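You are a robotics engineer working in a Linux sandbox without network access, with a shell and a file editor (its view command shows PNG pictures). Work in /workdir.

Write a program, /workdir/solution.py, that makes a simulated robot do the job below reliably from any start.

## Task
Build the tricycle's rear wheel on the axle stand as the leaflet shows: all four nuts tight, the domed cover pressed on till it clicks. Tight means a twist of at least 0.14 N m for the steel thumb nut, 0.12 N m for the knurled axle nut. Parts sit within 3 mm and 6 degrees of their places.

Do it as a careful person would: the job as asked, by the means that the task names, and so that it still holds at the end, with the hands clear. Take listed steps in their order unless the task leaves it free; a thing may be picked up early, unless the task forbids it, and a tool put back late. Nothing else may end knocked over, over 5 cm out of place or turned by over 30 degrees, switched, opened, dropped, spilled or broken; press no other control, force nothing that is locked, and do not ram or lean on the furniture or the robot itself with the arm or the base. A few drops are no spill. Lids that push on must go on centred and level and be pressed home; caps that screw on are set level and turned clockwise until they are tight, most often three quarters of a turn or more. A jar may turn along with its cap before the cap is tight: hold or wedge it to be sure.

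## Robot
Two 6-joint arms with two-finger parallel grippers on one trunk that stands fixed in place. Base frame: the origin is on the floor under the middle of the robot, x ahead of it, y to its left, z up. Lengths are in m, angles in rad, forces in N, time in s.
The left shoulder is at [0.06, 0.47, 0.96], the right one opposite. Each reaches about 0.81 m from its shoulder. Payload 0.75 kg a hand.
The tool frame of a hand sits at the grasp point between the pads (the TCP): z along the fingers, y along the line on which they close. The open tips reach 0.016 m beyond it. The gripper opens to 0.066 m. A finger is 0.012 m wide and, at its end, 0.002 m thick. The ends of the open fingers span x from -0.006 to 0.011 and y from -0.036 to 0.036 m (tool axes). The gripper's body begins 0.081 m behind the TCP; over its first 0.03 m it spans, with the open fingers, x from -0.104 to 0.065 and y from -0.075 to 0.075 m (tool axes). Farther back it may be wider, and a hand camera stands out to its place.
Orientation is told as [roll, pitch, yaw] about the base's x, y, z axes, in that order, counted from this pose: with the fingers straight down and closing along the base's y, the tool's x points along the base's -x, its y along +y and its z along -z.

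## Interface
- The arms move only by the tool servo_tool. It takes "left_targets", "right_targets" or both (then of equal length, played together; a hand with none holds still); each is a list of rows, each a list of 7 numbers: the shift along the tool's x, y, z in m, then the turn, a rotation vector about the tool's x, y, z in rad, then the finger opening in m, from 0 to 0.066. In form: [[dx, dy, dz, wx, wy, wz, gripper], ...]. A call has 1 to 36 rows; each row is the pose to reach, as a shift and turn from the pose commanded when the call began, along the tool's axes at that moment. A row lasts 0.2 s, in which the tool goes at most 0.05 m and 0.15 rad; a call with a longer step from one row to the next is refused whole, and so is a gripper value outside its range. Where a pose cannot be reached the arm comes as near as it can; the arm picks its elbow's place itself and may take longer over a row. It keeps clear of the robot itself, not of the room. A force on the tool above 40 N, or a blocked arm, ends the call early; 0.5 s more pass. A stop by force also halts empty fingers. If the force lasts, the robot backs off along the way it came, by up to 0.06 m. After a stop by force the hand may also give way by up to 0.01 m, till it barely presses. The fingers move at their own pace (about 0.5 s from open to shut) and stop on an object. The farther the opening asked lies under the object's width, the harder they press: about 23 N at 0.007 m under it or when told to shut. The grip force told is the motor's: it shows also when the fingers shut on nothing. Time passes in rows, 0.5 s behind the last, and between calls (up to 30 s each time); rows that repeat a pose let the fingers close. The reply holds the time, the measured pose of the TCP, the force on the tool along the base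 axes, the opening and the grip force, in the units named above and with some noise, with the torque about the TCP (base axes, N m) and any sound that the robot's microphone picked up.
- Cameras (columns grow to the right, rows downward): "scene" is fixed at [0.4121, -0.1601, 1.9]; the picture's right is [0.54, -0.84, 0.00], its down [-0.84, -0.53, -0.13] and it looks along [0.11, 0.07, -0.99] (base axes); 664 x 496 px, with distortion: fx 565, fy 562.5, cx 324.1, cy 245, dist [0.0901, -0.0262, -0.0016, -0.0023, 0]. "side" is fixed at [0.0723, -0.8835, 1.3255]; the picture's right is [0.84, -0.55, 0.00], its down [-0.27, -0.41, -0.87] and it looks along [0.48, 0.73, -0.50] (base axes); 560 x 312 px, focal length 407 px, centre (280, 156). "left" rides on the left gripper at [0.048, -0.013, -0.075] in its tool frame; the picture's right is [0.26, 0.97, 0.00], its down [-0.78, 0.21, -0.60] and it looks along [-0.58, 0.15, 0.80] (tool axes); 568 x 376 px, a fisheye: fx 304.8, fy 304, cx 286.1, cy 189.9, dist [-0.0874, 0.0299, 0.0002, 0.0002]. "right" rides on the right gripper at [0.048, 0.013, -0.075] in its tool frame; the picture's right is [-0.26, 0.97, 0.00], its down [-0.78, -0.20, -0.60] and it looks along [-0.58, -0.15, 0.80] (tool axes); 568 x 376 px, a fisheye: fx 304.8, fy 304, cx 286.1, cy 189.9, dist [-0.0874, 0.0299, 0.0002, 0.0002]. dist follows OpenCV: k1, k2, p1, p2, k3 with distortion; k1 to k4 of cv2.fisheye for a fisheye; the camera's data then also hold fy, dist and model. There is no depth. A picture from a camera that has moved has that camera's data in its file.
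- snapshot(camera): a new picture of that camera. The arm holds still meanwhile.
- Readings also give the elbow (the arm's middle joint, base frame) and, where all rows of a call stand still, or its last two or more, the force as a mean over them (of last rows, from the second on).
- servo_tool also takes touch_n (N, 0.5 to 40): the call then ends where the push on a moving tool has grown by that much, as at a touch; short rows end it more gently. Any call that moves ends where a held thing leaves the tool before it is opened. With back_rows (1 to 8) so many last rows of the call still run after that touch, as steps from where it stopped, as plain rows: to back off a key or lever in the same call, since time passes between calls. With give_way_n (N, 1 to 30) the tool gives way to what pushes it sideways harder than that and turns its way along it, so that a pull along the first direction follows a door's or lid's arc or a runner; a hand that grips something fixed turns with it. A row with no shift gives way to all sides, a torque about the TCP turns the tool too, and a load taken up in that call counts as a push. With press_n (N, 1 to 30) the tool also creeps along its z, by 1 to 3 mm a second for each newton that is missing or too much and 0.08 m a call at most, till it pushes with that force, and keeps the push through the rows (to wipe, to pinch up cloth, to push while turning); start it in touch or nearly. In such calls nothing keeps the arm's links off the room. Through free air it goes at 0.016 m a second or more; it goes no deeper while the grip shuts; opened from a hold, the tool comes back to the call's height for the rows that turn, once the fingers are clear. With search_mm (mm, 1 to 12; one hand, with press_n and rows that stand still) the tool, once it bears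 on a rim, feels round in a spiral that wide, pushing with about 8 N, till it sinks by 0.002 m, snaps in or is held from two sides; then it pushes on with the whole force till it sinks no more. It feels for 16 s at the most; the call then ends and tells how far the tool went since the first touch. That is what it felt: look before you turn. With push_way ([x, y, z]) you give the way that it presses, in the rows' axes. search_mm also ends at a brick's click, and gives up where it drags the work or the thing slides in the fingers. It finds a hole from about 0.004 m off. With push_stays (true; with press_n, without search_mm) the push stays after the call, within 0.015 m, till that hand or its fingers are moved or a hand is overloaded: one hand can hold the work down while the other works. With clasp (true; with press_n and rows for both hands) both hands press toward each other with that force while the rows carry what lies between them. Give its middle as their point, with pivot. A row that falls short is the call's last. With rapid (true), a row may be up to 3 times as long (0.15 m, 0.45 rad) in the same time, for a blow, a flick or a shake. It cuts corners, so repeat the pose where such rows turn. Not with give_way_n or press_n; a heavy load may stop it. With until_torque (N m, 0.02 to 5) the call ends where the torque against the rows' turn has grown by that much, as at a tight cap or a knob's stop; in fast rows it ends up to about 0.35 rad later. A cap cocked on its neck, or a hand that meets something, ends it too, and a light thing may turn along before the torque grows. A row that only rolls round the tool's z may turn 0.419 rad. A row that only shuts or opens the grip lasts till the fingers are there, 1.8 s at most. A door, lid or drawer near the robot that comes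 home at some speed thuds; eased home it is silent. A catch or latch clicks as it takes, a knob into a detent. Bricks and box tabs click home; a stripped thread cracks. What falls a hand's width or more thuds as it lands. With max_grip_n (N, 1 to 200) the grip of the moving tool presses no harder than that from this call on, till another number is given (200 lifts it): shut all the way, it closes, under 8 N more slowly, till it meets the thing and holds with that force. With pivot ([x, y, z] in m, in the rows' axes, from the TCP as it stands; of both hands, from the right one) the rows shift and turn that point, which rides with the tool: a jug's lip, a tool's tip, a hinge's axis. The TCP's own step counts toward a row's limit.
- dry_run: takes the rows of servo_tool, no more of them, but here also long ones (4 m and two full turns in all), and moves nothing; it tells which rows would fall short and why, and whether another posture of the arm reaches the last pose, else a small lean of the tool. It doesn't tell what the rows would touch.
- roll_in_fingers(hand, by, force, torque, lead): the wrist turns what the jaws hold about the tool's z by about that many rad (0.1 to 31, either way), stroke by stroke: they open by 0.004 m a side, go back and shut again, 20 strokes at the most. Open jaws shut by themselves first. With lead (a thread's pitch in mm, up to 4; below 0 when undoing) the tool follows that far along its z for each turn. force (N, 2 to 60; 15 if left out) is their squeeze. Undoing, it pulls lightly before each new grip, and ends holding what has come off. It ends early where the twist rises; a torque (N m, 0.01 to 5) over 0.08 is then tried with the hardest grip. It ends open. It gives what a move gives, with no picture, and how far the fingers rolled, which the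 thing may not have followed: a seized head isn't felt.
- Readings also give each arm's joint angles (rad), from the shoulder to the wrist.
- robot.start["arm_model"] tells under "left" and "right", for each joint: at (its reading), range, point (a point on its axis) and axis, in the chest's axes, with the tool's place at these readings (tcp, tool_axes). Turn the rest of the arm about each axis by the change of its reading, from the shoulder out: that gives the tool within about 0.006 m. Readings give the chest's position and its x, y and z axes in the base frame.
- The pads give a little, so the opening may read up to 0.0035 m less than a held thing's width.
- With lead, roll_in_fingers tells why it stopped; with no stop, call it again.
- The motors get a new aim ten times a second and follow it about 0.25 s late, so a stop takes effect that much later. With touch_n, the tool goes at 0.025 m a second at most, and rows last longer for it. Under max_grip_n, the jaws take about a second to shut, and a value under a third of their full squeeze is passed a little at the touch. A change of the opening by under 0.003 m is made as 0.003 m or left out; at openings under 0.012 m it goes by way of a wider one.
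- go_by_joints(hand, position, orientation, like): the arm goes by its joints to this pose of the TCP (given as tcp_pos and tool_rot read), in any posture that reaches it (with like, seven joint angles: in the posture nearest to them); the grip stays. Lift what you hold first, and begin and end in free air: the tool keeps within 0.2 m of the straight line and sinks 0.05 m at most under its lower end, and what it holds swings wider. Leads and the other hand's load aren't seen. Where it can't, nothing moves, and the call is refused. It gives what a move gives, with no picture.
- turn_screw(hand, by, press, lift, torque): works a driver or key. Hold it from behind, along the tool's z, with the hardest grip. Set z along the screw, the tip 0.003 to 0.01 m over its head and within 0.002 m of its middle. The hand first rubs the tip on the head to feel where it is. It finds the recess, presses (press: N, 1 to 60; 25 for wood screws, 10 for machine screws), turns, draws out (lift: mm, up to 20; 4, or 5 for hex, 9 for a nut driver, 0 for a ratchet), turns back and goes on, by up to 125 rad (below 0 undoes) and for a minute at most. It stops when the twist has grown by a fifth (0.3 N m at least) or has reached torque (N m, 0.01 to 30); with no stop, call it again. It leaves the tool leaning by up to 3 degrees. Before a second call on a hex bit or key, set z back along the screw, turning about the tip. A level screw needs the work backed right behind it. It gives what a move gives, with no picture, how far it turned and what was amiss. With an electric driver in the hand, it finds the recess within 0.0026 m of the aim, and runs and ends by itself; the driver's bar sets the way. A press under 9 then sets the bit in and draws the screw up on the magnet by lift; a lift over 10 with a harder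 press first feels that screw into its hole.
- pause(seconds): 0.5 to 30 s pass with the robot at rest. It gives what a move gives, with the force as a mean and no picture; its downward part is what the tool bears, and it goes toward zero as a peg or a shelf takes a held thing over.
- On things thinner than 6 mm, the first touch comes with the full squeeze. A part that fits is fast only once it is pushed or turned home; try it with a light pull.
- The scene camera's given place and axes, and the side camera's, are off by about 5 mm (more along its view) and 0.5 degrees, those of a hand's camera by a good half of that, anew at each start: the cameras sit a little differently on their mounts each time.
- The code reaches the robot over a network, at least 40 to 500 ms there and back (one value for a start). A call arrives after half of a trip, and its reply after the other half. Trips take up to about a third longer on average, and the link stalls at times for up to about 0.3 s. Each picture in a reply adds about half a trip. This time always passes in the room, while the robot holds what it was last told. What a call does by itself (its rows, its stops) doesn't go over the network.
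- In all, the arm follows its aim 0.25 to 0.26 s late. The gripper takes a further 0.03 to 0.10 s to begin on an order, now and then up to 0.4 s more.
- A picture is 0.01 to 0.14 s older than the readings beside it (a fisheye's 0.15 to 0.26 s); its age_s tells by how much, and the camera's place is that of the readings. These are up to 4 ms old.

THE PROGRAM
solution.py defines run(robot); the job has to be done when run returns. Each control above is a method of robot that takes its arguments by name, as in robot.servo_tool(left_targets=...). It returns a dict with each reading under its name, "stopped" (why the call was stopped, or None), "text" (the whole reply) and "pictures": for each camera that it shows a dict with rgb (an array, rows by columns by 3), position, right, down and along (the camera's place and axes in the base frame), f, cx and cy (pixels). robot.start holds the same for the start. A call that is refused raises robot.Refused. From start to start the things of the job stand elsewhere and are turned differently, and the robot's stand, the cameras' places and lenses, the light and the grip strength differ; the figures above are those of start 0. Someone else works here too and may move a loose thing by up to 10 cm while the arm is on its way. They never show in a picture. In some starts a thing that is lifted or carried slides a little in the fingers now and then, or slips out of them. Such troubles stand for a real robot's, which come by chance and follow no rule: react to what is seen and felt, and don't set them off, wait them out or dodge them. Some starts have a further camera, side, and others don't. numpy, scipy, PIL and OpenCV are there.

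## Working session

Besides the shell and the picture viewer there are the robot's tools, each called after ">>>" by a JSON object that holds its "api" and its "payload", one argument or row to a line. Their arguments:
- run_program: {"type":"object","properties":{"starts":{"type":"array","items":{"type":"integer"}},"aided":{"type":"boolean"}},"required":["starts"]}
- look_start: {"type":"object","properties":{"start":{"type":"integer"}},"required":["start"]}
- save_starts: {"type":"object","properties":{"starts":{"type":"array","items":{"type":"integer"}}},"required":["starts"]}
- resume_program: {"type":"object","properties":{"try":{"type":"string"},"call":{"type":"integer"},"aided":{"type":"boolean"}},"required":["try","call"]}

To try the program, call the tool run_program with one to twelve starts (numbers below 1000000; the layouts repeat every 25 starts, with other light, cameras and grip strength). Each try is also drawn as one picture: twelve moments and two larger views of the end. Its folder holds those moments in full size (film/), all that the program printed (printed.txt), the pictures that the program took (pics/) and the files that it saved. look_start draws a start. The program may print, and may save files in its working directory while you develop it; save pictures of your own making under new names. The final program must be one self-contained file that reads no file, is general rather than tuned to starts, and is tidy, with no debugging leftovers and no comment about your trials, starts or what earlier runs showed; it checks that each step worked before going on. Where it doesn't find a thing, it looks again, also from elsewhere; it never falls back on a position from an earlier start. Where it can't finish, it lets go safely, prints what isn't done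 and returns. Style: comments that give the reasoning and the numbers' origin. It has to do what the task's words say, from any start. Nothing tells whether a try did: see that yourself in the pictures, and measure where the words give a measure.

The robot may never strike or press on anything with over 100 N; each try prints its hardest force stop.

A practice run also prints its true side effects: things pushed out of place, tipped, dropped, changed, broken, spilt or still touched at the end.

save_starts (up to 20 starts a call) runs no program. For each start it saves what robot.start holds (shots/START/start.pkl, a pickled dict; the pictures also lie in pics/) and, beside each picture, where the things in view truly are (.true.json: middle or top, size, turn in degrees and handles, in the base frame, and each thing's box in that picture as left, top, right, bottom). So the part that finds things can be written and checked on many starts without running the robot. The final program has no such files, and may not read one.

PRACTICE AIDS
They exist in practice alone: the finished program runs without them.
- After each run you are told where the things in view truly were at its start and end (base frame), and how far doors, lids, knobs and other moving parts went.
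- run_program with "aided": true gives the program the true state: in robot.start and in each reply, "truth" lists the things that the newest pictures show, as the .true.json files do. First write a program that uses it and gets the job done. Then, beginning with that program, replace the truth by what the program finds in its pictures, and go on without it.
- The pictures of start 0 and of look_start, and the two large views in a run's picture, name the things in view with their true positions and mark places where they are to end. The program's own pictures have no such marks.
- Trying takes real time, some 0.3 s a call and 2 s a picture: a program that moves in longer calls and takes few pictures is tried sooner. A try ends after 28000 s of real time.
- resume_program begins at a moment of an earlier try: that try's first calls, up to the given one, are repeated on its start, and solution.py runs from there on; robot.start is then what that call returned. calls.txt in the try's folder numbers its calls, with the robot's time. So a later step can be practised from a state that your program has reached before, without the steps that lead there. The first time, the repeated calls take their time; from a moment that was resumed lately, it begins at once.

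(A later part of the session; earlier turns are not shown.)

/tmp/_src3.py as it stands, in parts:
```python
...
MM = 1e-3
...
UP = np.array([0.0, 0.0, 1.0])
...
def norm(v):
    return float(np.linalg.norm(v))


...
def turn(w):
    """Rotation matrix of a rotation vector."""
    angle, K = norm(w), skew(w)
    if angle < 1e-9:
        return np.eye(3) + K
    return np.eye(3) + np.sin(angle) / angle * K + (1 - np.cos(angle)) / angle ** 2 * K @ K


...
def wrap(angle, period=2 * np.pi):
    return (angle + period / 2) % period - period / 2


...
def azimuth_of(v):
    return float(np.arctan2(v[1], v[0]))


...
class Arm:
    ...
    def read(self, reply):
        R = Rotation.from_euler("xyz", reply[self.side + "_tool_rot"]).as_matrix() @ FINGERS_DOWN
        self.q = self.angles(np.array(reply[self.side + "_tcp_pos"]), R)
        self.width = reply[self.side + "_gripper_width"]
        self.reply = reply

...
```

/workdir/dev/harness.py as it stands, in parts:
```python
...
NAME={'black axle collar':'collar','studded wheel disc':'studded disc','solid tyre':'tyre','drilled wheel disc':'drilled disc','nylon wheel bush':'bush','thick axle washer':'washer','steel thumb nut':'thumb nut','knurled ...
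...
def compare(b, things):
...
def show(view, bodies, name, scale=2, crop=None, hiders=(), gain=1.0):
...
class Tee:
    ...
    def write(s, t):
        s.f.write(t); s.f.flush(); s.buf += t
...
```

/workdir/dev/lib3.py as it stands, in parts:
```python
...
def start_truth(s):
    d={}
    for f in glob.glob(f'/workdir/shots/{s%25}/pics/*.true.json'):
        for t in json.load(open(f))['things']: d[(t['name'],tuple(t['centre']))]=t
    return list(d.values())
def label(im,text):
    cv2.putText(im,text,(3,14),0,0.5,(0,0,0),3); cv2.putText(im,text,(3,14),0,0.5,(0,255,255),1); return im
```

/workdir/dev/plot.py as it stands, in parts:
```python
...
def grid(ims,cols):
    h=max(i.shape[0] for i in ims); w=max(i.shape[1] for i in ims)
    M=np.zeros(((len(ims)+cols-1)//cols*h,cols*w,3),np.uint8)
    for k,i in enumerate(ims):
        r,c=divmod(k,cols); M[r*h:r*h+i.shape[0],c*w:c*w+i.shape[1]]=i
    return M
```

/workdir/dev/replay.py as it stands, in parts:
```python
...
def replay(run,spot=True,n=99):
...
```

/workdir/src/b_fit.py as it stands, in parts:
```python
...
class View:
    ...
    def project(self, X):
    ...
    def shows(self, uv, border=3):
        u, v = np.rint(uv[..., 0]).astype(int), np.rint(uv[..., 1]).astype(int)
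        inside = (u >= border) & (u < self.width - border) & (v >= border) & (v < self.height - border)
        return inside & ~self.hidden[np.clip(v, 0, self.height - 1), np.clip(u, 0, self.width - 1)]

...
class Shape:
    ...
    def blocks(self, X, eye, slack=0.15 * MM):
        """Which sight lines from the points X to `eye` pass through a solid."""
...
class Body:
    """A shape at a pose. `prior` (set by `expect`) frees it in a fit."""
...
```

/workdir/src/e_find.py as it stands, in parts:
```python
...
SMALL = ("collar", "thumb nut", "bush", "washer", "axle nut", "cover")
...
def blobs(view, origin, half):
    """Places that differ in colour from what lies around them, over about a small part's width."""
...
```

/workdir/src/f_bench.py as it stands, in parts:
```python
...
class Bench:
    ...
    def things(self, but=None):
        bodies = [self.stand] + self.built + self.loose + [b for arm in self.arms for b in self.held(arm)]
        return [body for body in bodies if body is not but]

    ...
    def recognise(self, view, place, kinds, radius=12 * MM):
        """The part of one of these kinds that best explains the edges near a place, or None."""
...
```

```bash
cd /workdir; cat src/f_bench.py
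```

```text
# ------------------------------------------------------------- what lies where

WORK_AREA = (0.23, 0.57)    # half sizes, about the board's middle, of where parts are sought


class Bench:
    """The robot's picture of the work place, and the looking that keeps it true."""

    def __init__(self, robot):
        self.robot = robot
        self.left, self.right = self.arms = [Arm(robot, side) for side in ("left", "right")]
        self.board = self.stand = self.axle = None
        self.loose, self.built = [], []
        self.strange = []       # places where something showed that could not be made out

    def other(self, arm):
        return self.left if arm is self.right else self.right

    def on_board(self, p):
        """How far (m) inside the board's edge a place is, and the way out over the nearest edge."""
        local = (p - self.board.p) @ self.board.R
        inside = np.array([0.16, 0.39]) - np.abs(local[:2])
        i = inside.argmin()
        return inside[i], self.board.R[:, i] * np.sign(local[i])

    def floor(self, p):
        return self.board.p[2] - (BOARD_THICKNESS if self.on_board(p)[0] < 0 else 0)

    def held(self, arm):
        p, R = arm.pose()
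        return [Body(arm.held.kind, p + R @ arm.held.p, R @ arm.held.R)] if arm.held else []

    def things(self, but=None):
        bodies = [self.stand] + self.built + self.loose + [b for arm in self.arms for b in self.held(arm)]
        return [body for body in bodies if body is not but]

    # Room for the hand.

    def clearance(self, p, R, opening, but=None):
        """Least distance from the hand at this pose to the table, the leaflet and the things on it."""
        X = p + hand_points(opening) @ R.T
        local = (X - self.board.p) @ self.board.R
        over_board = (np.abs(local[:, :2]) < (0.163, 0.393)).all(1)
        # The fingertips may come close to the table; their height is planned apart.
        gap = min((local[:, 2] + BOARD_THICKNESS * ~over_board).min() + 6 * MM,
                  (0.185 + 0.2 * local[:, 2] - local[:, 0]).min())      # the leaflet leans back behind the board
        for body in [self.stand] + self.built + self.loose:
            if body is not but and (norm(body.p - p) < 0.3 or body is self.stand):
                gap = min(gap, body.shape.distance((X - body.p) @ body.R).min())
        return gap

    def rest(self, arm):
        """Up and back beside the trunk, clear of the other arm's work and the scene camera's view."""
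        p = np.array([0.24, 0.33 * np.sign(arm.shoulder[1]), 0.98])
        if norm(arm.pose()[0] - p) > 0.04:
            self.cross_to(arm, p, leaning(0.5 * azimuth_of(p - arm.shoulder), 0), rest=0)

    def cross_to(self, arm, p, R, **options):
        """Go to a pose over everything that stands in the way."""
        here, axes = arm.pose()
        for lift in np.arange(0, 0.2, 0.015):
            level = min(here[2], p[2]) + lift
            over = [np.r_[point[:2], max(point[2], level)] for point in (here, p)]
            start, end = arm.solve(over[0], axes), arm.solve(over[1], R)
            if all(self.clear_way(arm, *arm.pose(start + (end - start) * s)) for s in np.linspace(0, 1, 16)[1:-1]):
                break
        path = arm.line(over[0], axes) if over[0][2] > here[2] + 1 * MM else []
        path += arm.arc(start, end)
        path += arm.line(p, R, start=(over[1], R)) if over[1][2] > p[2] + 1 * MM else []
        return arm.follow(path, **options)

    def clear_way(self, arm, p, R):
        """Whether a hand in passing, and what it holds, keeps a safe 15 mm from everything."""
        if self.stand is None:
            return p[2] > 0.9
        if arm.held:
            kind, axes = arm.held.kind, R @ arm.held.R
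            angle = np.arange(24) * np.pi / 12
            ring = RADIUS[kind] * np.c_[np.cos(angle), np.sin(angle), 0 * angle]
            X = p + R @ arm.held.p + np.vstack([ring * s for s in (0, 0.25, 0.5, 0.75, 1)]) @ axes.T
            if X[:, 2].min() < self.board.p[2] + 0.012 or any(
                    body.shape.distance((X - body.p) @ body.R).min() < 0.013
                    for body in [self.stand] + self.built + self.loose):
                return False
        return p[2] > self.board.p[2] + 0.035 and self.clearance(p, R, arm.width) > 0.015

    # Looking.

    def look(self, arm):
        """A picture from the hand, its pose fitted to the board, the stand and the wheel so far."""
        view = arm.snapshot()
        self.place(arm, view)
        return view

    def place(self, arm, view):
        """Fit the view to the landmarks; if they lie on its edges, the arm learns from that."""
        cov = arm.error_cov
        for lost in (0, 0.3):
            arm.error_cov = cov + np.diag(np.r_[lost * ERROR_SIZES[:12], np.zeros(6)]) ** 2
            prior, trials = arm.expect_view(view), [copy.copy(view)]
            if np.trace(view.cov[3:, 3:]) > (0.25 * DEG) ** 2:  # enough to take one edge for its neighbour
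                trials.append(copy.copy(view))
                align_by_wood(trials[-1], self.board, self.things())
            for trial in trials:
                near = [body for body in self.loose if norm(body.p - view.p) < 0.3 and body.resting]
                # Loose parts tie the pictures together where little else shows, but only loosely.
                marks = [expect(body.copy(), (1 * MM, 1 * MM, 0.3 * MM), 0.003, 0.02) for body in near]
                fit([trial], [self.board, self.stand] + self.built + marks, (4, 3, 2, 1.5),
                    [body for body in self.loose if body not in near] + self.held(arm))
            best = max(trials, key=evidence)
            if best.seen > 40 and best.match > 0.55:
                view.__dict__.update(best.__dict__, placed=True)
                arm.learn(view, prior)
                return
        arm.error_cov = cov
        arm.expect_view(view)
        view.prior, view.match, view.seen = None, 0, 0

    def look_at(self, arm, point, distance, leans=(-0.15, 0.05, 0.25, 0.45, 0.65), turns=(0, 0.3, -0.3, 0.6, -0.6)):
        """Look at a point from `distance` or a little more, as steeply as the arm can."""
        # Just short of the fingertips, the picture is free on both sides.
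        sight = unit(np.array([-0.42, 0.0, 0.9]))
        outward = azimuth_of(point - arm.shoulder)
        for far, lean, off in itertools.product((distance, distance + 0.03, distance + 0.06), leans, turns):
            R = leaning(0.7 * outward + off, lean)
            p = point - R @ (arm.mount()[0] + far * sight)
            if arm.slack(p, R) > 0.04 and self.clearance(p, R, WIDE_OPEN) > 0.025:
                self.rest(self.other(arm))
                arm.opening = WIDE_OPEN
                self.cross_to(arm, p, R, rest=2)
                return self.look(arm)
        return None

    def recognise(self, view, place, kinds, radius=12 * MM):
        """The part of one of these kinds that best explains the edges near a place, or None."""
        field, guesses = view.edges(), []
        others = [body for body in self.things()
                  if body not in self.loose or norm((body.middle - place)[:2]) > radius + 8 * MM]
        for kind in kinds:
            for body, resting in self.guesses(kind, place):
                odds = 1 if body.tilt < 0.01 else 0.85 if body.tilt < 3 else 0.75    # most parts stand upright
                merit = shifted_to_edges(view, field, body, radius, max(radius / 8, 1.5 * MM), others)
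                guesses.append((merit * odds, odds, resting, body))
        best = None
        for merit, odds, resting, body in sorted(guesses, key=lambda guess: -guess[0])[:8]:
            if merit > 0:
                self.refine(body, [view], resting, others, (4, 3, 2, 1.5))
                if body.kind.endswith("disc"):
                    spun_to_edges(view, body, others)
                    self.refine(body, [view], resting, others, (2, 1.5))
                body.merit = (body.all_round - 0.35) * body.seen * odds
                if (body.seen > 15 and body.all_round > 0.45 and colour_fits(view, body)
                        and (best is None or body.merit > best.merit)):
                    best = body
        return best

    def guesses(self, kind, place):
        """The ways in which a part may lie at a place, each with whether it stands flat."""
        inside, outward = self.on_board(place)
        top, radius, half = self.board.p[2], RADIUS[kind], HEIGHT[kind] / 2
        floors = [z for z, there in ((top, inside > -0.012), (top - BOARD_THICKNESS, inside < 0.012 - radius)) if there]
        poses = [(floor + half, UP, True) for floor in floors]
        if kind == "washer":
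            poses.append((top + PEG_SHOULDER + half, UP, True))
        if kind in ("thumb nut", "bush"):
            poses += [(floor + half, -UP, True) for floor in floors]
        if kind in SMALL and radius < 0.015:
            full = np.pi if kind in EITHER_WAY_UP else 2 * np.pi
            # Of two like ends, the top is the one that fell outwards, off the board.
            ways = azimuth_of(outward) + np.arange(-full / 2, full / 2, np.pi / 6)
            poses += [(floor + radius, heading(way), False) for floor in floors for way in ways]
        if -radius - 0.012 < inside < 0.014:    # over half off the board, resting on its edge
            for tilt in (np.arcsin(min(BOARD_THICKNESS / (share * radius), 0.7)) for share in (1, 1.7)):
                poses.append((top - BOARD_THICKNESS + radius * np.sin(tilt) + half * np.cos(tilt),
                              UP * np.cos(tilt) + outward * np.sin(tilt), False))
        for z, axis, resting in poses:
            yield Body(kind, np.r_[place[:2], z] - axis * half, swing(UP, axis)), resting

    def refine(self, body, views, resting, others, reaches=(3, 2, 1.5), steady=False):
        """Fit a loose part; one that stands flat keeps its height and stays level."""
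        spin = 0.1 if body.kind.endswith("disc") else 0.01
        if resting or steady:
            expect(body, (0.01, 0.01, 0.4 * MM if resting else 1 * MM), 0.005, spin)
        else:
            expect(body, (0.01, 0.01, 2 * MM), 0.2)
        fit(views, [body], reaches, others)
        body.resting = resting

    def note(self, body):
        """Enter a part that was seen, unless a clearer sighting speaks against it."""
        rivals = [old for old in self.loose if norm(old.middle - body.middle) < 0.018]
        left = COUNT.get(body.kind, 1) - sum(old.kind == body.kind for old in self.built)
        alike = sorted((old for old in self.loose if old.kind == body.kind and old not in rivals),
                       key=lambda old: -old.merit)
        rivals += alike[max(left - 1, 0):]
        if left and all(body.merit > old.merit for old in rivals):
            self.loose = [old for old in self.loose if old not in rivals] + [body]

    def spot_small(self, view):
        """Note all small parts that a hand's picture shows."""
        plane = Body("board", self.board.p + UP * 0.01, self.board.R)
        for score, place in blobs(view, plane, WORK_AREA):
            around = place + np.array([(0, 0, 0), (1, 0, 0), (-1, 0, 0), (0, 1, 0), (0, -1, 0)]) * 6 * MM
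            if not any(body.shape.blocks((around - body.p) @ body.R, (view.p - body.p) @ body.R).any()
                       for body in self.things() if body.kind not in SMALL):
                body = self.recognise(view, place, SMALL)
                if body:
                    self.note(body)
                elif score > 0.17:
                    self.strange.append(place)

    def spot_big(self, view, kinds=BIG):
        plane = Body("board", self.board.p + UP * 0.012, self.board.R)
        for group in (("tyre",), ("studded disc", "drilled disc")):
            for _, place in colour_places(view, group[0], plane, WORK_AREA) if set(group) & set(kinds) else ():
                body = norm((place - self.axle)[:2]) > 0.1 and self.recognise(view, place, group)
                if body:
                    self.note(body)

    def survey(self):
        """Look over the whole board with both hands, and from other places while parts are missing."""
        self.strange = []
        for x, shift in ((-0.09, 0), (-0.03, 0.08), (-0.12, -0.08)):
            for arm, stations in ((self.right, (0.03, -0.15, -0.33)), (self.left, (0.16, 0.34))):
                views = [self.look_at(arm, self.board.p + self.board.R @ (x, shift + y, 0), 0.3) for y in stations]
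                for view in filter(None, views):
                    self.place(arm, view)   # again, with what the later pictures have taught
                    if view.placed:
                        self.spot_big(view)
                        self.spot_small(view)
            if len(self.loose + self.built) + sum(bool(arm.held) for arm in self.arms) == 11:
                return

    def find_board(self, picture):
        """Fit the board and the stand to a fixed camera's picture; they then define the bench's frame."""
        view = View(picture, colour_cast(picture))
        reach = Body("board", (0.55, 0, 0.75))     # the area before the robot, at the height of a table
        _, place, yaw = max(((*best, yaw) for yaw in np.arange(-30, 31, 3) * DEG
                             for best in colour_places(view, "board", reach, (0.55, 0.9), yaw)[:1]),
                            key=lambda found: found[0], default=(0, None, 0))
        if place is None:
            return False
        fixture = Body("fixture", place, turn(UP * yaw))
        shifted_to_edges(view, view.edges(), fixture, 0.03, 0.003)
        fit([view], [expect(fixture, (0.02, 0.02, 0.005), 0.002, 0.05)], (8, 5, 3, 2, 1.5))
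        # The board is level, which the camera's given pose misses by a little.
        fixture.R = turn(UP * azimuth_of(fixture.R[:, 0]))
        fit([expect(view, 0.008, 0.7 * DEG)], [expect(fixture, (0.01, 0.01, 1e-5), 1e-4, 0.05)], (3, 2, 1.5))
        if fixture.all_round < 0.4:
            return False
        self.board, self.stand = (Body(kind, fixture.p, fixture.R) for kind in ("board", "stand"))
        self.axle = fixture.p + fixture.R @ AXLE
        self.spot_big(view)
        return True


def hand_points(opening):
    """Points all over the fingers and the gripper's body, in the tool frame."""
    blade, root = FINGER
    share = np.linspace(0, 1, 9)[:, None, None]
    finger = np.vstack([(blade[:4] * (1 - share) + blade[[4, 6, 5, 7]] * share).reshape(-1, 3), root])
    finger = finger + ACROSS * opening / 2
    return np.vstack([finger, finger * (1, -1, 1), PALM])
```

```bash
cd /workdir; cat src/g_handle.py dev/harness.py exp/e2.py dev/replay.py dev/lib3.py tmp/v4.py tmp/vw.py
```

```text
# -------------------------------------------------------- taking and passing parts

PINCH = np.array([3.5, 0, 11]) * MM     # in the tool frame: where the toed-in fingertips press
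TIP_CORNERS = FINGER[0][:2]
# For each part, in mm: the width that the fingers meet, the best height to pinch it at, and the
# height of what lies under the fingertips there (on the board, on the part or on the wheel).
GRIPS = {kind: np.array(sizes) * MM for kind, sizes in {
    "collar": (21.4, 7, 0), "studded disc": (21.6, 26, 12), "tyre": (19.3, 11, 4.5),
    "drilled disc": (32.2, 10, 2.7), "thumb nut": (19.8, 15.5, 0), "bush": (26, 15, 7), "washer": (39.2, 3, 0),
    "axle nut": (20.8, 7, 0), "cover": (38, 10, 2)}.items()}
TYRE_WALL = 76.3 * MM       # radius of the middle of the tyre's wall
PLAY = 14 * MM              # the fingers come down this much wider than the part
HOVER = 32 * MM             # height over a grasp from which the hand looks and comes down
SPINS = np.arange(0, 360, 10) * DEG


def grasp(kind, spin, slant, side=1):
    """A part as it sits in the hand, taken with the fingers at `slant` to its axis.

    The tyre is too wide for the hand and is taken by its wall, on the hand's left or right `side`.
    """
    _, height, ledge = GRIPS[kind]
    R = leaning(spin, slant)
    p = -R @ PINCH + (side * TYRE_WALL * R[:, 1] if kind == "tyre" else 0)
    p[2] += max(height, ledge + 0.8 * MM - ((TIP_CORNERS - PINCH) @ R[2]).min())
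    return Body(kind, -p @ R, R.T)


def hand_for(held, p, R):
    """The hand's pose that puts what it holds at the pose p, R."""
    R = R @ held.R.T
    return p - R @ held.p, R


def lowest_point(body):
    """Height of the lowest point of a part, however it is turned."""
    _, _, _, outer, z0, z1 = body.shape.tubes.T
    return body.p[2] + (np.minimum(z0 * body.axis[2], z1 * body.axis[2]) - outer * np.sin(body.tilt)).min()


def lowest_tip(p, R, opening):
    return p[2] + (TIP_CORNERS @ R[2]).min() - abs(R[2, 1]) * opening / 2


class Handler(Bench):
    """Finds parts, picks them up, and passes or turns them until the right hand holds them well."""

    def ease(self, arm, p, R, opening, but=None, rise=HOVER):
        """Up to 1: how well a hand reaches a pose from above and has room there; 0 or less: not at all."""
        reach = (min(arm.slack(p, R), arm.slack(p + UP * rise, R)) - 0.015) / 0.3
        if reach <= 0:
            return 0.0
        room = (self.clearance(p, R, opening, but) - 1 * MM) / (4.5 * MM)
        return min(reach, room, 1) * (0.6 + 0.2 * np.cos(arm.solve(p, R)[[3, 5]]).sum())

    def best_seat(self, held, seats, rise):
        """Of the ways to put the held part on its seat, the easiest: (ease, the part's pose)."""
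        opening = GRIPS[held.kind][0] + 8 * MM
        return max(((self.ease(self.right, *hand_for(held, seat.p, seat.R), opening, rise=rise), seat)
                    for seat in seats), key=lambda way: way[0])

    def grasps(self, arm, part, slants):
        """The grasps that this arm can take on a part where it lies: (ease, slant, the part in the hand)."""
        opening = GRIPS[part.kind][0] + PLAY
        for slant, spin, side in itertools.product(slants, SPINS, (1, -1) if part.kind == "tyre" else (1,)):
            held = grasp(part.kind, spin, slant, side)
            p, R = hand_for(held, part.p, part.R)
            if R[2, 2] > -0.55 or abs(R[2, 1]) > 0.3:       # from above, and closing about level
                continue
            floor = max(self.floor(p + R @ (PINCH + ACROSS * s * opening / 2)) for s in (1, -1))
            short = max(floor + 0.5 * MM - lowest_tip(p, R, opening), 0)
            if short < 3 * MM:
                held.p = held.p - UP * short @ R
                ease = self.ease(arm, p + UP * short, R, opening, part)
                if ease > 0:
                    yield ease * (1 - 2 * abs(R[2, 1])) * (1 - short / (6 * MM)), slant, held

    def locate(self, kind):
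        """The part of this kind, freshly seen from close by; if it was moved, it is sought again."""
        for _ in range(5):
            parts = [body for body in self.loose if body.kind == kind]
            if not parts:
                self.survey()
                continue
            part = max(parts, key=lambda body: body.merit)
            arm = self.right if norm((part.p - self.right.shoulder)[:2]) < 0.72 else self.left
            self.loose.remove(part)
            for distance in (0.12 + RADIUS[kind], 0.25):
                self.loose.append(part)
                view = self.look_at(arm, part.middle, distance)
                self.loose.remove(part)
                if view is None:
                    continue
                found = self.recognise(view, part.middle, SMALL if kind in SMALL else (kind,))
                if found:
                    self.note(found)
                else:
                    self.spot_big(view)
                    self.spot_small(view)
                if found and found.kind == kind and found in self.loose:
                    found.views = [view]
                    return found
                if any(body.kind == kind for body in self.loose) and kind != "thumb nut":
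                    break
        raise Trouble(f"the {kind} is nowhere to be seen")

    def pick(self, arm, part, held):
        """Take a part with this grasp. False if it had moved or did not come along."""
        width = GRIPS[part.kind][0]
        p, R = hand_for(held, part.p, part.R)
        self.rest(self.other(arm))
        arm.opening = width + PLAY
        self.cross_to(arm, p + UP * HOVER, R, rest=2)
        view, seen = self.look(arm), part.copy()
        self.refine(seen, [view], part.resting, self.things(part), (6, 4, 3, 2, 1.5))
        if seen.match < 0.4 or norm(seen.p - part.p) > 5 * MM:
            print(f"the {part.kind} is not as it was seen", seen.all_round, (seen.p - part.p) / MM)
            return False
        self.refine(seen, [view] + part.views, False, self.things(part), (2, 1.5), steady=part.resting)
        print("pick", part.kind, "moved", (seen.p - part.p) / MM, "match %.2f" % seen.match, "tilt %.1f" % (seen.tilt / DEG))
        p = p + seen.middle - part.middle
        arm.settle(p + UP * 12 * MM, R, 1.5 * MM, 2, 0.012)
        arm.settle(p, R, np.array([1, 1, 0.5]) * MM, 3, 0.005)
        print("  at", (arm.pose()[0] - p) @ leaning(azimuth_of(-R[:, 0]), 0) / MM, rotvec(arm.pose()[1] @ R.T) / DEG)
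        p, R = arm.pose()
        arm.held = Body(part.kind, (seen.p - p) @ R, R.T @ seen.R)
        arm.held.p -= ACROSS * ((arm.held.p + arm.held.axis * GRIPS[part.kind][1])[1] if part.kind != "tyre" else 0)
        arm.grip(0)
        print("  width %.1f of %.1f" % (arm.width / MM, width / MM), arm.reply[arm.side + "_gripper_force"], (arm.pose()[0] - p) / MM)
        self.loose.remove(part)
        arm.move(p + UP * HOVER, R, 0.012, rest=2)
        return self.check_hold(arm, self.look(arm))

    def check_hold(self, arm, view):
        """Measure how the part sits in the hand; False if the hand is empty."""
        p, R = arm.hand_in(view)
        body = Body(arm.held.kind, p + R @ arm.held.p, R @ arm.held.R)
        expect(body, 1 * MM, 0.1, 0.03)
        fit([view], [body], (5, 3, 2, 1.5))
        new = Body(body.kind, (body.p - p) @ R, R.T @ body.R)
        print("  hold: match %.2f/%.2f n %d" % (body.match, body.all_round, body.seen), "shift", (new.middle - arm.held.middle) @ R.T @ leaning(azimuth_of(-R[:, 0]), 0) / MM,
              "turn", rotvec(new.R @ arm.held.R.T) / DEG, "width %.1f" % (arm.width / MM))
        arm.held = new
        return arm.width > GRIPS[body.kind][0] - 6 * MM

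    def free_spots(self, kind):
        """Places on the board that both hands reach and nothing lies near, the best first."""
        x, y = np.mgrid[-0.12:0.121:0.02, -0.36:0.361:0.02].reshape(2, -1)
        X = self.board.p + np.c_[x, y, 0 * x] @ self.board.R.T
        room = np.min([body.shape.distance((X + UP * 0.008 - body.p) @ body.R)
                       for body in [self.stand] + self.built + self.loose]
                      + [np.linalg.norm(X - place, axis=1) - 0.015 for place in self.strange], 0) - RADIUS[kind]
        far = np.linalg.norm((X - self.right.shoulder)[:, :2], axis=1)
        return X, np.minimum(room / 0.045, 1) - np.abs(far - 0.62) / 0.2 - 9 * (room < 0.012) - 9 * (far > 0.7)

    def set_down(self, arm):
        """Stand the held part on a free spot in the right hand's reach, as upright as the hand allows."""
        held, opening = arm.held, GRIPS[arm.held.kind][0] + PLAY
        spots, merit = self.free_spots(held.kind)
        merit -= np.maximum(np.linalg.norm((spots - arm.shoulder)[:, :2], axis=1) - 0.64, 0) / 0.08
        ways = []
        for i in np.argsort(-merit)[:12]:
            for azimuth in SPINS[::2]:
                upright = swing(leaning(azimuth, 0) @ held.axis, UP)
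                lean = np.clip(-rotvec(upright) @ cross(UP, heading(azimuth)), -31 * DEG, 50 * DEG)
                R = leaning(azimuth, lean)
                body = Body(held.kind, R @ held.p, R @ held.R)
                p = spots[i] - body.middle * (1, 1, 0) - UP * min(lowest_point(body), lowest_tip(np.zeros(3), R, 0))
                ease = self.ease(arm, p, R, opening)
                if ease > 0:
                    ways.append((merit[i] + ease - body.tilt, p, R))
        if not ways:
            raise Trouble(f"there is no place to put the {held.kind} down")
        _, p, R = max(ways, key=lambda way: way[0])
        self.cross_to(arm, p + UP * 20 * MM, R, rest=2)
        self.check_hold(arm, self.look(arm))
        arm.settle(p, R, np.array([3, 3, 0.7]) * MM, 3, 0.006)
        print("  down", (arm.pose()[0] - p) / MM)
        if arm.pose()[0][2] > p[2] + 4 * MM:    # something is in the way
            self.strange.append(p + R @ held.middle)
            arm.move(p + UP * HOVER, R, 0.015, rest=0)
            return self.set_down(arm)
        body, = self.held(arm)
        arm.held = None
        arm.grip(opening)
        self.loose.append(body)
        arm.move(p + UP * HOVER, R, 0.015, rest=0)

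    def take(self, kind, seats, rise):
        """Get a part into the right hand, held so that it can be put on one of the seats."""
        for _ in range(8):
            part = self.locate(kind)
            seat_ease, ways = {}, []
            for ease, slant, held in self.grasps(self.right, part, np.arange(0, 51, 5) * DEG):
                key = id(held) if len(seats) < len(SPINS) else (slant, held.p[1] > 0.03)
                if key not in seat_ease:
                    seat_ease[key] = self.best_seat(held, seats, rise)[0]
                if seat_ease[key] > 0:
                    ways.append((min(ease, seat_ease[key]) + 0.2 * ease - 0.3 * slant, slant, held))
            if ways:
                merit, slant, held = max(ways, key=lambda way: way[0])
                print("take", kind, "merit %.2f slant %.0f" % (merit, slant / DEG))
                if self.pick(self.right, part, held):
                    return
                continue
            # Out of the right hand's reach, or lying askew: stand it somewhere better first.
            ways = [(ease - 0.5 * abs(slant - 30 * DEG) - 3 * max(slant - 50 * DEG, -31 * DEG - slant, 0), slant, arm, held) for arm in self.arms
                    for ease, slant, held in self.grasps(arm, part, np.arange(-175, 180, 5) * DEG)]
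            if not ways:
                raise Trouble(f"neither hand can get at the {kind}")
            merit, slant, arm, held = max(ways, key=lambda way: way[0])
            print("relay", kind, arm.side, "merit %.2f slant %.0f" % (merit, slant / DEG))
            if self.pick(arm, part, held):
                self.set_down(arm)
        raise Trouble(f"the {kind} could not be picked up")


# ===================================================================== dev harness
import pickle, os, time, sys, traceback
np.set_printoptions(precision=1, suppress=True, linewidth=200)
NAME={'black axle collar':'collar','studded wheel disc':'studded disc','solid tyre':'tyre','drilled wheel disc':'drilled disc','nylon wheel bush':'bush','thick axle washer':'washer','steel thumb nut':'thumb nut','knurled axle nut':'axle nut','domed axle cover':'cover','axle stand':'stand','wheel board':'board'}


class Log:
    def __init__(s, robot):
        s.r, s.start, s.Refused, s.n, s.log, s.truth, s.t = robot, robot.start, robot.Refused, 0, [], {}, 0
        s.pic = 0
        s.take(robot.start)

    def take(s, rep):
        s.t = rep.get('t', s.t)
        s.last_truth = rep.get('truth') or []
        for t in s.last_truth:
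            if t['name'] not in s.truth: s.truth[t['name']] = t

    def __getattr__(s, n):
        if n.startswith('__'): raise AttributeError(n)
        def f(**kw):
            rep = getattr(s.r, n)(**kw)
            s.n += 1
            s.take(rep)
            s.log.append(dict(n=s.n, call=n, kw=kw, rep={k: v for k, v in rep.items() if k != 'pictures'}))
            if rep.get('stopped'): print('   [%d] stopped: %s' % (s.n, rep['stopped']))
            if 'sound' in rep.get('text', '').lower() or 'heard' in rep.get('text','').lower(): print('   [%d] %s' % (s.n, [l for l in rep['text'].split('\n') if 'sound' in l.lower() or 'heard' in l.lower()]))
            return rep
        return f


class Pk(pickle.Pickler):
    def persistent_id(s, o):
        if isinstance(o, Log): return ('robot',)
        if isinstance(o, View) and not getattr(o, 'keep', 0): return ('none',)
        if isinstance(o, Shape): return ('shape', [k for k, v in SHAPES.items() if v is o][0])
        if isinstance(o, type) and o.__name__ in ('Bench', 'Handler', 'Arm', 'Body', 'View', 'Job') : return ('class', o.__name__)
        return None


class Upk(pickle.Unpickler):
    def persistent_load(s, i):
        return None if i[0] == 'none' else s.robot if i[0] == 'robot' else SHAPES[i[1]] if i[0] == 'shape' else globals()[i[1]]


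def save(b, tag):
    with open('state_%s.pkl' % tag, 'wb') as f: Pk(f).dump((b, b.robot.n, b.robot.truth))
    print('== state %s at call %d, t=%.0f, cpu=%.0f' % (tag, b.robot.n, b.robot.t, time.process_time()))


def load(robot, path):
    u = Upk(open(path, 'rb')); u.robot = robot
    b, n, truth = u.load()
    if robot is not None: robot.n, robot.truth = n, truth
    return b


def true_of(b, p):
    w = b.robot.truth['thick axle washer']['centre']
    S = np.array([w[0] + 0.15, w[1] - 0.23, 0.7487])
    yaw = wrap(azimuth_of(b.board.R[:, 0]), np.pi)
    return S + turn(-UP * yaw) @ (p - b.axle)


def compare(b, things):
    for t in things:
        k = NAME.get(t['name'])
        if k in (None, 'stand', 'board'): continue
        c = [x for x in b.loose + b.built if x.kind == k]
        x = min(c, key=lambda x: norm(true_of(b, x.middle) - t['centre']), default=None)
        if x is None or norm(true_of(b, x.middle) - t['centre']) > 0.03: print('   MISSING', k, t['centre'], t.get('tilt'))
        else:
            e = (true_of(b, x.middle) - t['centre']) * 1e3
            tl = x.tilt / DEG
            if k in EITHER_WAY_UP: tl = min(tl, 180 - tl)
            if norm(e[:2]) > 2 or abs(e[2]) > 2.5 or abs(tl - (t.get('tilt') or 0)) > 4: print('   %s err %s tilt %.0f/%s m %.2f' % (k, e, tl, t.get('tilt'), x.match))
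    if len(b.loose + b.built) != 11: print('   count', len(b.loose + b.built), [x.kind for x in b.loose])


def show(view, bodies, name, scale=2, crop=None, hiders=(), gain=1.0):
    im = np.clip(view.rgb[..., ::-1] * gain, 0, 255).astype(np.uint8)
    x0, y0, x1, y1 = [int(c) for c in crop] if crop is not None else (0, 0, view.width, view.height)
    x0 = max(x0, 0); y0 = max(y0, 0)
    im = cv2.resize(im[y0:y1, x0:x1], None, fx=scale, fy=scale, interpolation=cv2.INTER_CUBIC)
    for i, b in enumerate(bodies):
        l, uv, n, num = visible_edges(view, b, list(bodies) + list(hiders))
        for u in uv:
            c = ((u - (x0, y0) + 0.5) * scale - 0.5)
            cv2.circle(im, (int(c[0] * 16), int(c[1] * 16)), 12 if scale >= 2 else 8, [(255, 255, 0), (255, 0, 255), (0, 255, 0), (0, 255, 255)][i % 4], -1, cv2.LINE_AA, 4)
    if name: cv2.imwrite(name + '.jpg', im, [cv2.IMWRITE_JPEG_QUALITY, 92])
    return im


_look = Bench.look
def look(self, arm, *a, **k):
    view = _look(self, arm, *a, **k)
    view.call = self.robot.n
    with open('view_%03d.pkl' % view.call, 'wb') as f:
        v = copy.copy(view); v.rgb = np.clip(v.rgb, 0, 255).astype(np.uint8); v.smooth = v.field = None; v.keep = 1
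        Pk(f).dump((v, self))
    return view
Bench.look = look


class Tee:
    """everything goes to out.txt; only lines that start with ! are printed"""
    def __init__(s, out): s.out, s.f, s.buf = out, open('out.txt', 'w'), ''
    def write(s, t):
        s.f.write(t); s.f.flush(); s.buf += t
        while '\n' in s.buf:
            line, s.buf = s.buf.split('\n', 1)
            if line.startswith('!'): s.out.write(line + '\n')
    def flush(s): pass


def run(robot):
    pickle.dump(robot.start, open('start.pkl', 'wb'))
    robot = Log(robot)
    sys.stdout = Tee(sys.stdout)
    try:
        go(robot)
    except Exception:
        traceback.print_exc(file=sys.stdout); print('! crashed', traceback.format_exc().split('\n')[-2])
    finally:
        pickle.dump(robot.log, open('log.pkl', 'wb'))
        print('end: calls %d t=%.0f cpu=%.0f' % (robot.n, robot.t, time.process_time()))


def begin(robot, cls):
    b = cls(robot)
    if not all([a.calibrate_mount(robot.start['pictures'][a.side]) for a in b.arms]): print('! mount failed')
    for a in b.arms: b.rest(a)
    pic = robot.snapshot(camera='scene')['pictures']['scene']
    T = robot.last_truth
    if not b.find_board(pic): print('! no board'); raise Trouble()
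    b.survey()
    if T: compare(b, T)
    save(b, 'survey')
    return b

def go(robot):
    b = begin(robot, Handler)
    seats = [Body('collar', b.axle + UP * 22.6 * MM, turn(UP * s)) for s in SPINS]
    b.take('collar', seats, 0.078)
    save(b, 'collar_held')
from lib3 import *
class Replay:
    """feeds the recorded pictures of a run to the present perception code"""
    def __init__(s,run):
        s.run=run; s.log=pickle.load(open(run+'/log.pkl','rb')); s.start=pickle.load(open(run+'/start.pkl','rb')); s.truth={}; s.n=0
        s.files=[f for f in pics(run) if not os.path.basename(f).startswith('000')]
        for t in start_truth(int(run.split('start')[-1])): s.truth[t['name']]=t
    def shots(s):
        last=s.start; k=0
        for e in s.log:
            if e['call']=='snapshot':
                yield e['kw']['camera'],last,load_pic(s.files[k]); k+=1
            else: last=e['rep']
    def snapshot(s,camera): return {'pictures':{camera:s.pic}}
def replay(run,spot=True,n=99):
    r=Replay(run); b=Bench(r); views=[]
    for a in b.arms: a.calibrate_mount(r.start['pictures'][a.side])
    for cam,rep,pic in r.shots():
        if len(views)>=n: break
        if cam=='scene':
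            if b.stand is None and not b.find_board(pic): print(run,'NO BOARD'); return b,[]
        elif cam in('left','right'):
            a=getattr(b,cam); a.read(rep); r.pic=pic; v=b.look(a); views.append(v)
            v.arm=a
    for v in views*spot:
        b.place(v.arm,v)
        if v.placed: b.spot_big(v); b.spot_small(v)
    return b,views
import sys,glob,json,pickle,os,time
sys.path.insert(0,'/workdir/dev')
from plot import *
_src='\n'.join(open(f).read() for f in sorted(glob.glob('/workdir/src/*.py'))+['/workdir/dev/harness.py'])
open('/tmp/_src3.py','w').write(_src)
exec(compile(_src,'/tmp/_src3.py','exec'),globals())
Bench.look=_look
def load_view(f):
    u=Upk(open(f,'rb')); u.robot=None; v,b=u.load()
    v.rgb=v.rgb.astype(np.float32); v.smooth=cv2.GaussianBlur(v.rgb,(0,0),0.6); return v,b
def views_of(run): return sorted(glob.glob(run+'/view_*.pkl'))
def load_pic(f):
    d=json.load(open(f[:-4]+'.json')); d['rgb']=cv2.imread(f)[...,::-1].copy(); return d
def pics(run,cam=None):
    return sorted(glob.glob(run+'/pics/*_%s.png'%(cam or '*')),key=lambda f:int(os.path.basename(f).split('_')[0]))
def start_truth(s):
    d={}
    for f in glob.glob(f'/workdir/shots/{s%25}/pics/*.true.json'):
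        for t in json.load(open(f))['things']: d[(t['name'],tuple(t['centre']))]=t
    return list(d.values())
def label(im,text):
    cv2.putText(im,text,(3,14),0,0.5,(0,0,0),3); cv2.putText(im,text,(3,14),0,0.5,(0,255,255),1); return im
import sys; sys.path.insert(0,'dev')
from replay import *
ims=[]
for run in sys.argv[1:]:
    t=time.time(); b,views=replay(run,True,5); print(run,'%.1fs'%(time.time()-t)); compare(b,start_truth(int(run.split('start')[-1])))
    plane = Body("board", b.board.p + UP * 0.01, b.board.R)
    for v in views:
        im=show(v,b.loose,None,1)
        for _,p in blobs(v,plane,WORK_AREA): cv2.drawMarker(im,tuple(int(x) for x in v.project(p)),(255,0,0),cv2.MARKER_CROSS,8)
        ims.append(im[:300])
cv2.imwrite('tmp/p.png',grid(ims[:15],3))
import sys; sys.path.insert(0,'dev')
from lib3 import *
# vw.py run first last [cols scale height]
run=sys.argv[1]; a,z=int(sys.argv[2]),int(sys.argv[3]); cols=int(sys.argv[4]) if len(sys.argv)>4 else 3
sc=float(sys.argv[5]) if len(sys.argv)>5 else 1; crop=[int(x) for x in sys.argv[6].split(',')] if len(sys.argv)>6 else (0,0,568,280)
ims=[]
for f in views_of(run):
    n=int(f[-7:-4] if f[-8]=='_' else f[-8:-4])
    if not a<=n<=z: continue
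    v,b=load_view(f)
    ims.append(label(show(v,[b.board]+b.things(),None,sc,crop,gain=1.15),'%d m%.2f n%d %s'%(n,v.match,v.seen,v.placed)))
cv2.imwrite('tmp/p.png',grid(ims,cols))
```

```bash
cd /workdir; cat > tmp/v5.py <<'EOF'
import sys; sys.path.insert(0,'dev')
from replay import *
run=sys.argv[1]; name=sys.argv[2]
b,views=replay(run,True,5)
T=start_truth(int(run.split('start')[-1])); compare(b,T)
w=b.robot.truth['thick axle washer']['centre']; S=np.array([w[0]+0.15,w[1]-0.23,0.7487])
ims=[]
for t in T:
  if NAME.get(t['name'])!=name: continue
  P=b.axle+turn(UP*wrap(azimuth_of(b.board.R[:,0]),np.pi))@(np.array(t['centre'])-S)
  plane = Body("board", b.board.p + UP * 0.01, b.board.R)
  for v in views:
    uv=v.project(P)
    if not v.shows(uv): continue
    bl=[(s,p) for s,p in blobs(v,plane,WORK_AREA) if norm((p-P)[:2])<0.03]
    print(t['centre'],'view',v.arm.side,v.placed,'dist %.2f'%norm(v.p-P),[(round(float(s),2),(p-P)*1e3) for s,p in bl])
    for s,place in bl:
        around = place + np.array([(0, 0, 0), (1, 0, 0), (-1, 0, 0), (0, 1, 0), (0, -1, 0)]) * 6 * MM
        print('  blocked',[body.kind for body in b.things() if body.kind not in SMALL and body.shape.blocks((around - body.p) @ body.R, (v.p - body.p) @ body.R).any()])
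        x=b.recognise(v,place,SMALL); print('  ',x and (x.kind,x.merit,x.all_round))
    ims.append(show(v,[x for x in b.loose],None,4,(uv[0]-40,uv[1]-40,uv[0]+40,uv[1]+40)))
cv2.imwrite('tmp/p.png',grid(ims,5))
EOF
python3 tmp/v5.py runs/009_start0 washer;  python3 tmp/v5.py runs/009_start0 "thumb nut"
```

```text
   collar err [-2.8 -0.   0.2] tilt 0/0 m 0.91
   bush err [-2.2  0.6 -0.3] tilt 0/0 m 0.83
   MISSING washer [0.49, 0.13, 0.759] 0
   MISSING thumb nut [0.473, -0.091, 0.759] 0
   cover err [-2.   1.4  0.3] tilt 0/0 m 0.80
   count 9 ['cover', 'studded disc', 'thumb nut', 'drilled disc', 'thumb nut', 'collar', 'axle nut', 'bush', 'tyre']
[0.49, 0.13, 0.759] view left True dist 0.29 [(0.25, array([-2. ,  2. , -0.3]))]
  blocked ['stand']
   ('washer', np.float64(36.42571215932172), np.float64(0.7888640019195388))
   collar err [-2.8 -0.   0.2] tilt 0/0 m 0.91
   bush err [-2.2  0.6 -0.3] tilt 0/0 m 0.83
   MISSING washer [0.49, 0.13, 0.759] 0
   MISSING thumb nut [0.473, -0.091, 0.759] 0
   cover err [-2.   1.4  0.3] tilt 0/0 m 0.80
   count 9 ['cover', 'studded disc', 'thumb nut', 'drilled disc', 'thumb nut', 'collar', 'axle nut', 'bush', 'tyre']
[0.476, -0.13, 0.759] view right True dist 0.30 [(0.21, array([ 2. , -2. , -0.3]))]
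  blocked []
   ('axle nut', np.float64(11.457708120268205), np.float64(0.5621797800049667))
[0.476, -0.13, 0.759] view right True dist 0.42 [(0.22, array([  0.1, -12. ,  -0.3]))]
  blocked []
   ('thumb nut', np.float64(17.804410244931226), np.float64(0.7640560522077029))
[0.473, -0.091, 0.759] view right True dist 0.30 [(0.23, array([ 1. ,  1. , -0.3]))]
  blocked []
   ('axle nut', np.float64(12.751062414978671), np.float64(0.5952127387495898))
[0.473, -0.091, 0.759] view right True dist 0.45 [(0.22, array([ 1. , -9. , -0.3]))]
  blocked []
   None
[0.536, -0.304, 0.759] view right True dist 0.36 [(0.19, array([-4. ,  2. , -0.3]))]
  blocked []
   ('thumb nut', np.float64(15.928273814282493), np.float64(0.7204249724251742))
[0.536, -0.304, 0.759] view right True dist 0.30 [(0.18, array([-2. , -2. , -0.3]))]
  blocked []
   ('thumb nut', np.float64(18.142015373695674), np.float64(0.7719073342719924))
```

```bash
cd /workdir; python3 - <<'EOF'
import re
s=open('src/f_bench.py').read()
s=s.replace("""            if not any(body.shape.blocks((around - body.p) @ body.R, (view.p - body.p) @ body.R).any()
                       for body""","""            if not any(body.shape.blocks((around - body.p) @ body.R, (view.p - body.p) @ body.R).sum() > 3
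                       for body""")
open('src/f_bench.py','w').write(s)
EOF
cat > tmp/v6.py <<'EOF'
import sys; sys.path.insert(0,'dev')
from replay import *
run=sys.argv[1]
b,views=replay(run,True,5)
T=start_truth(int(run.split('start')[-1])); compare(b,T)
ims=[label(show(v,[b.board]+b.things(),None,1.4,(0,0,568,300)),'%.2f %d'%(v.match,v.seen)) for v in views[:4]]
cv2.imwrite('tmp/p.png',grid(ims,2))
EOF
python3 tmp/v6.py runs/009_start0
```

```text
   collar err [-2.8 -0.   0.2] tilt 0/0 m 0.91
   bush err [-2.2  0.6 -0.3] tilt 0/0 m 0.83
   MISSING thumb nut [0.473, -0.091, 0.759] 0
   cover err [-2.   1.4  0.3] tilt 0/0 m 0.80
   count 10 ['cover', 'studded disc', 'thumb nut', 'drilled disc', 'thumb nut', 'collar', 'washer', 'axle nut', 'bush', 'tyre']
```

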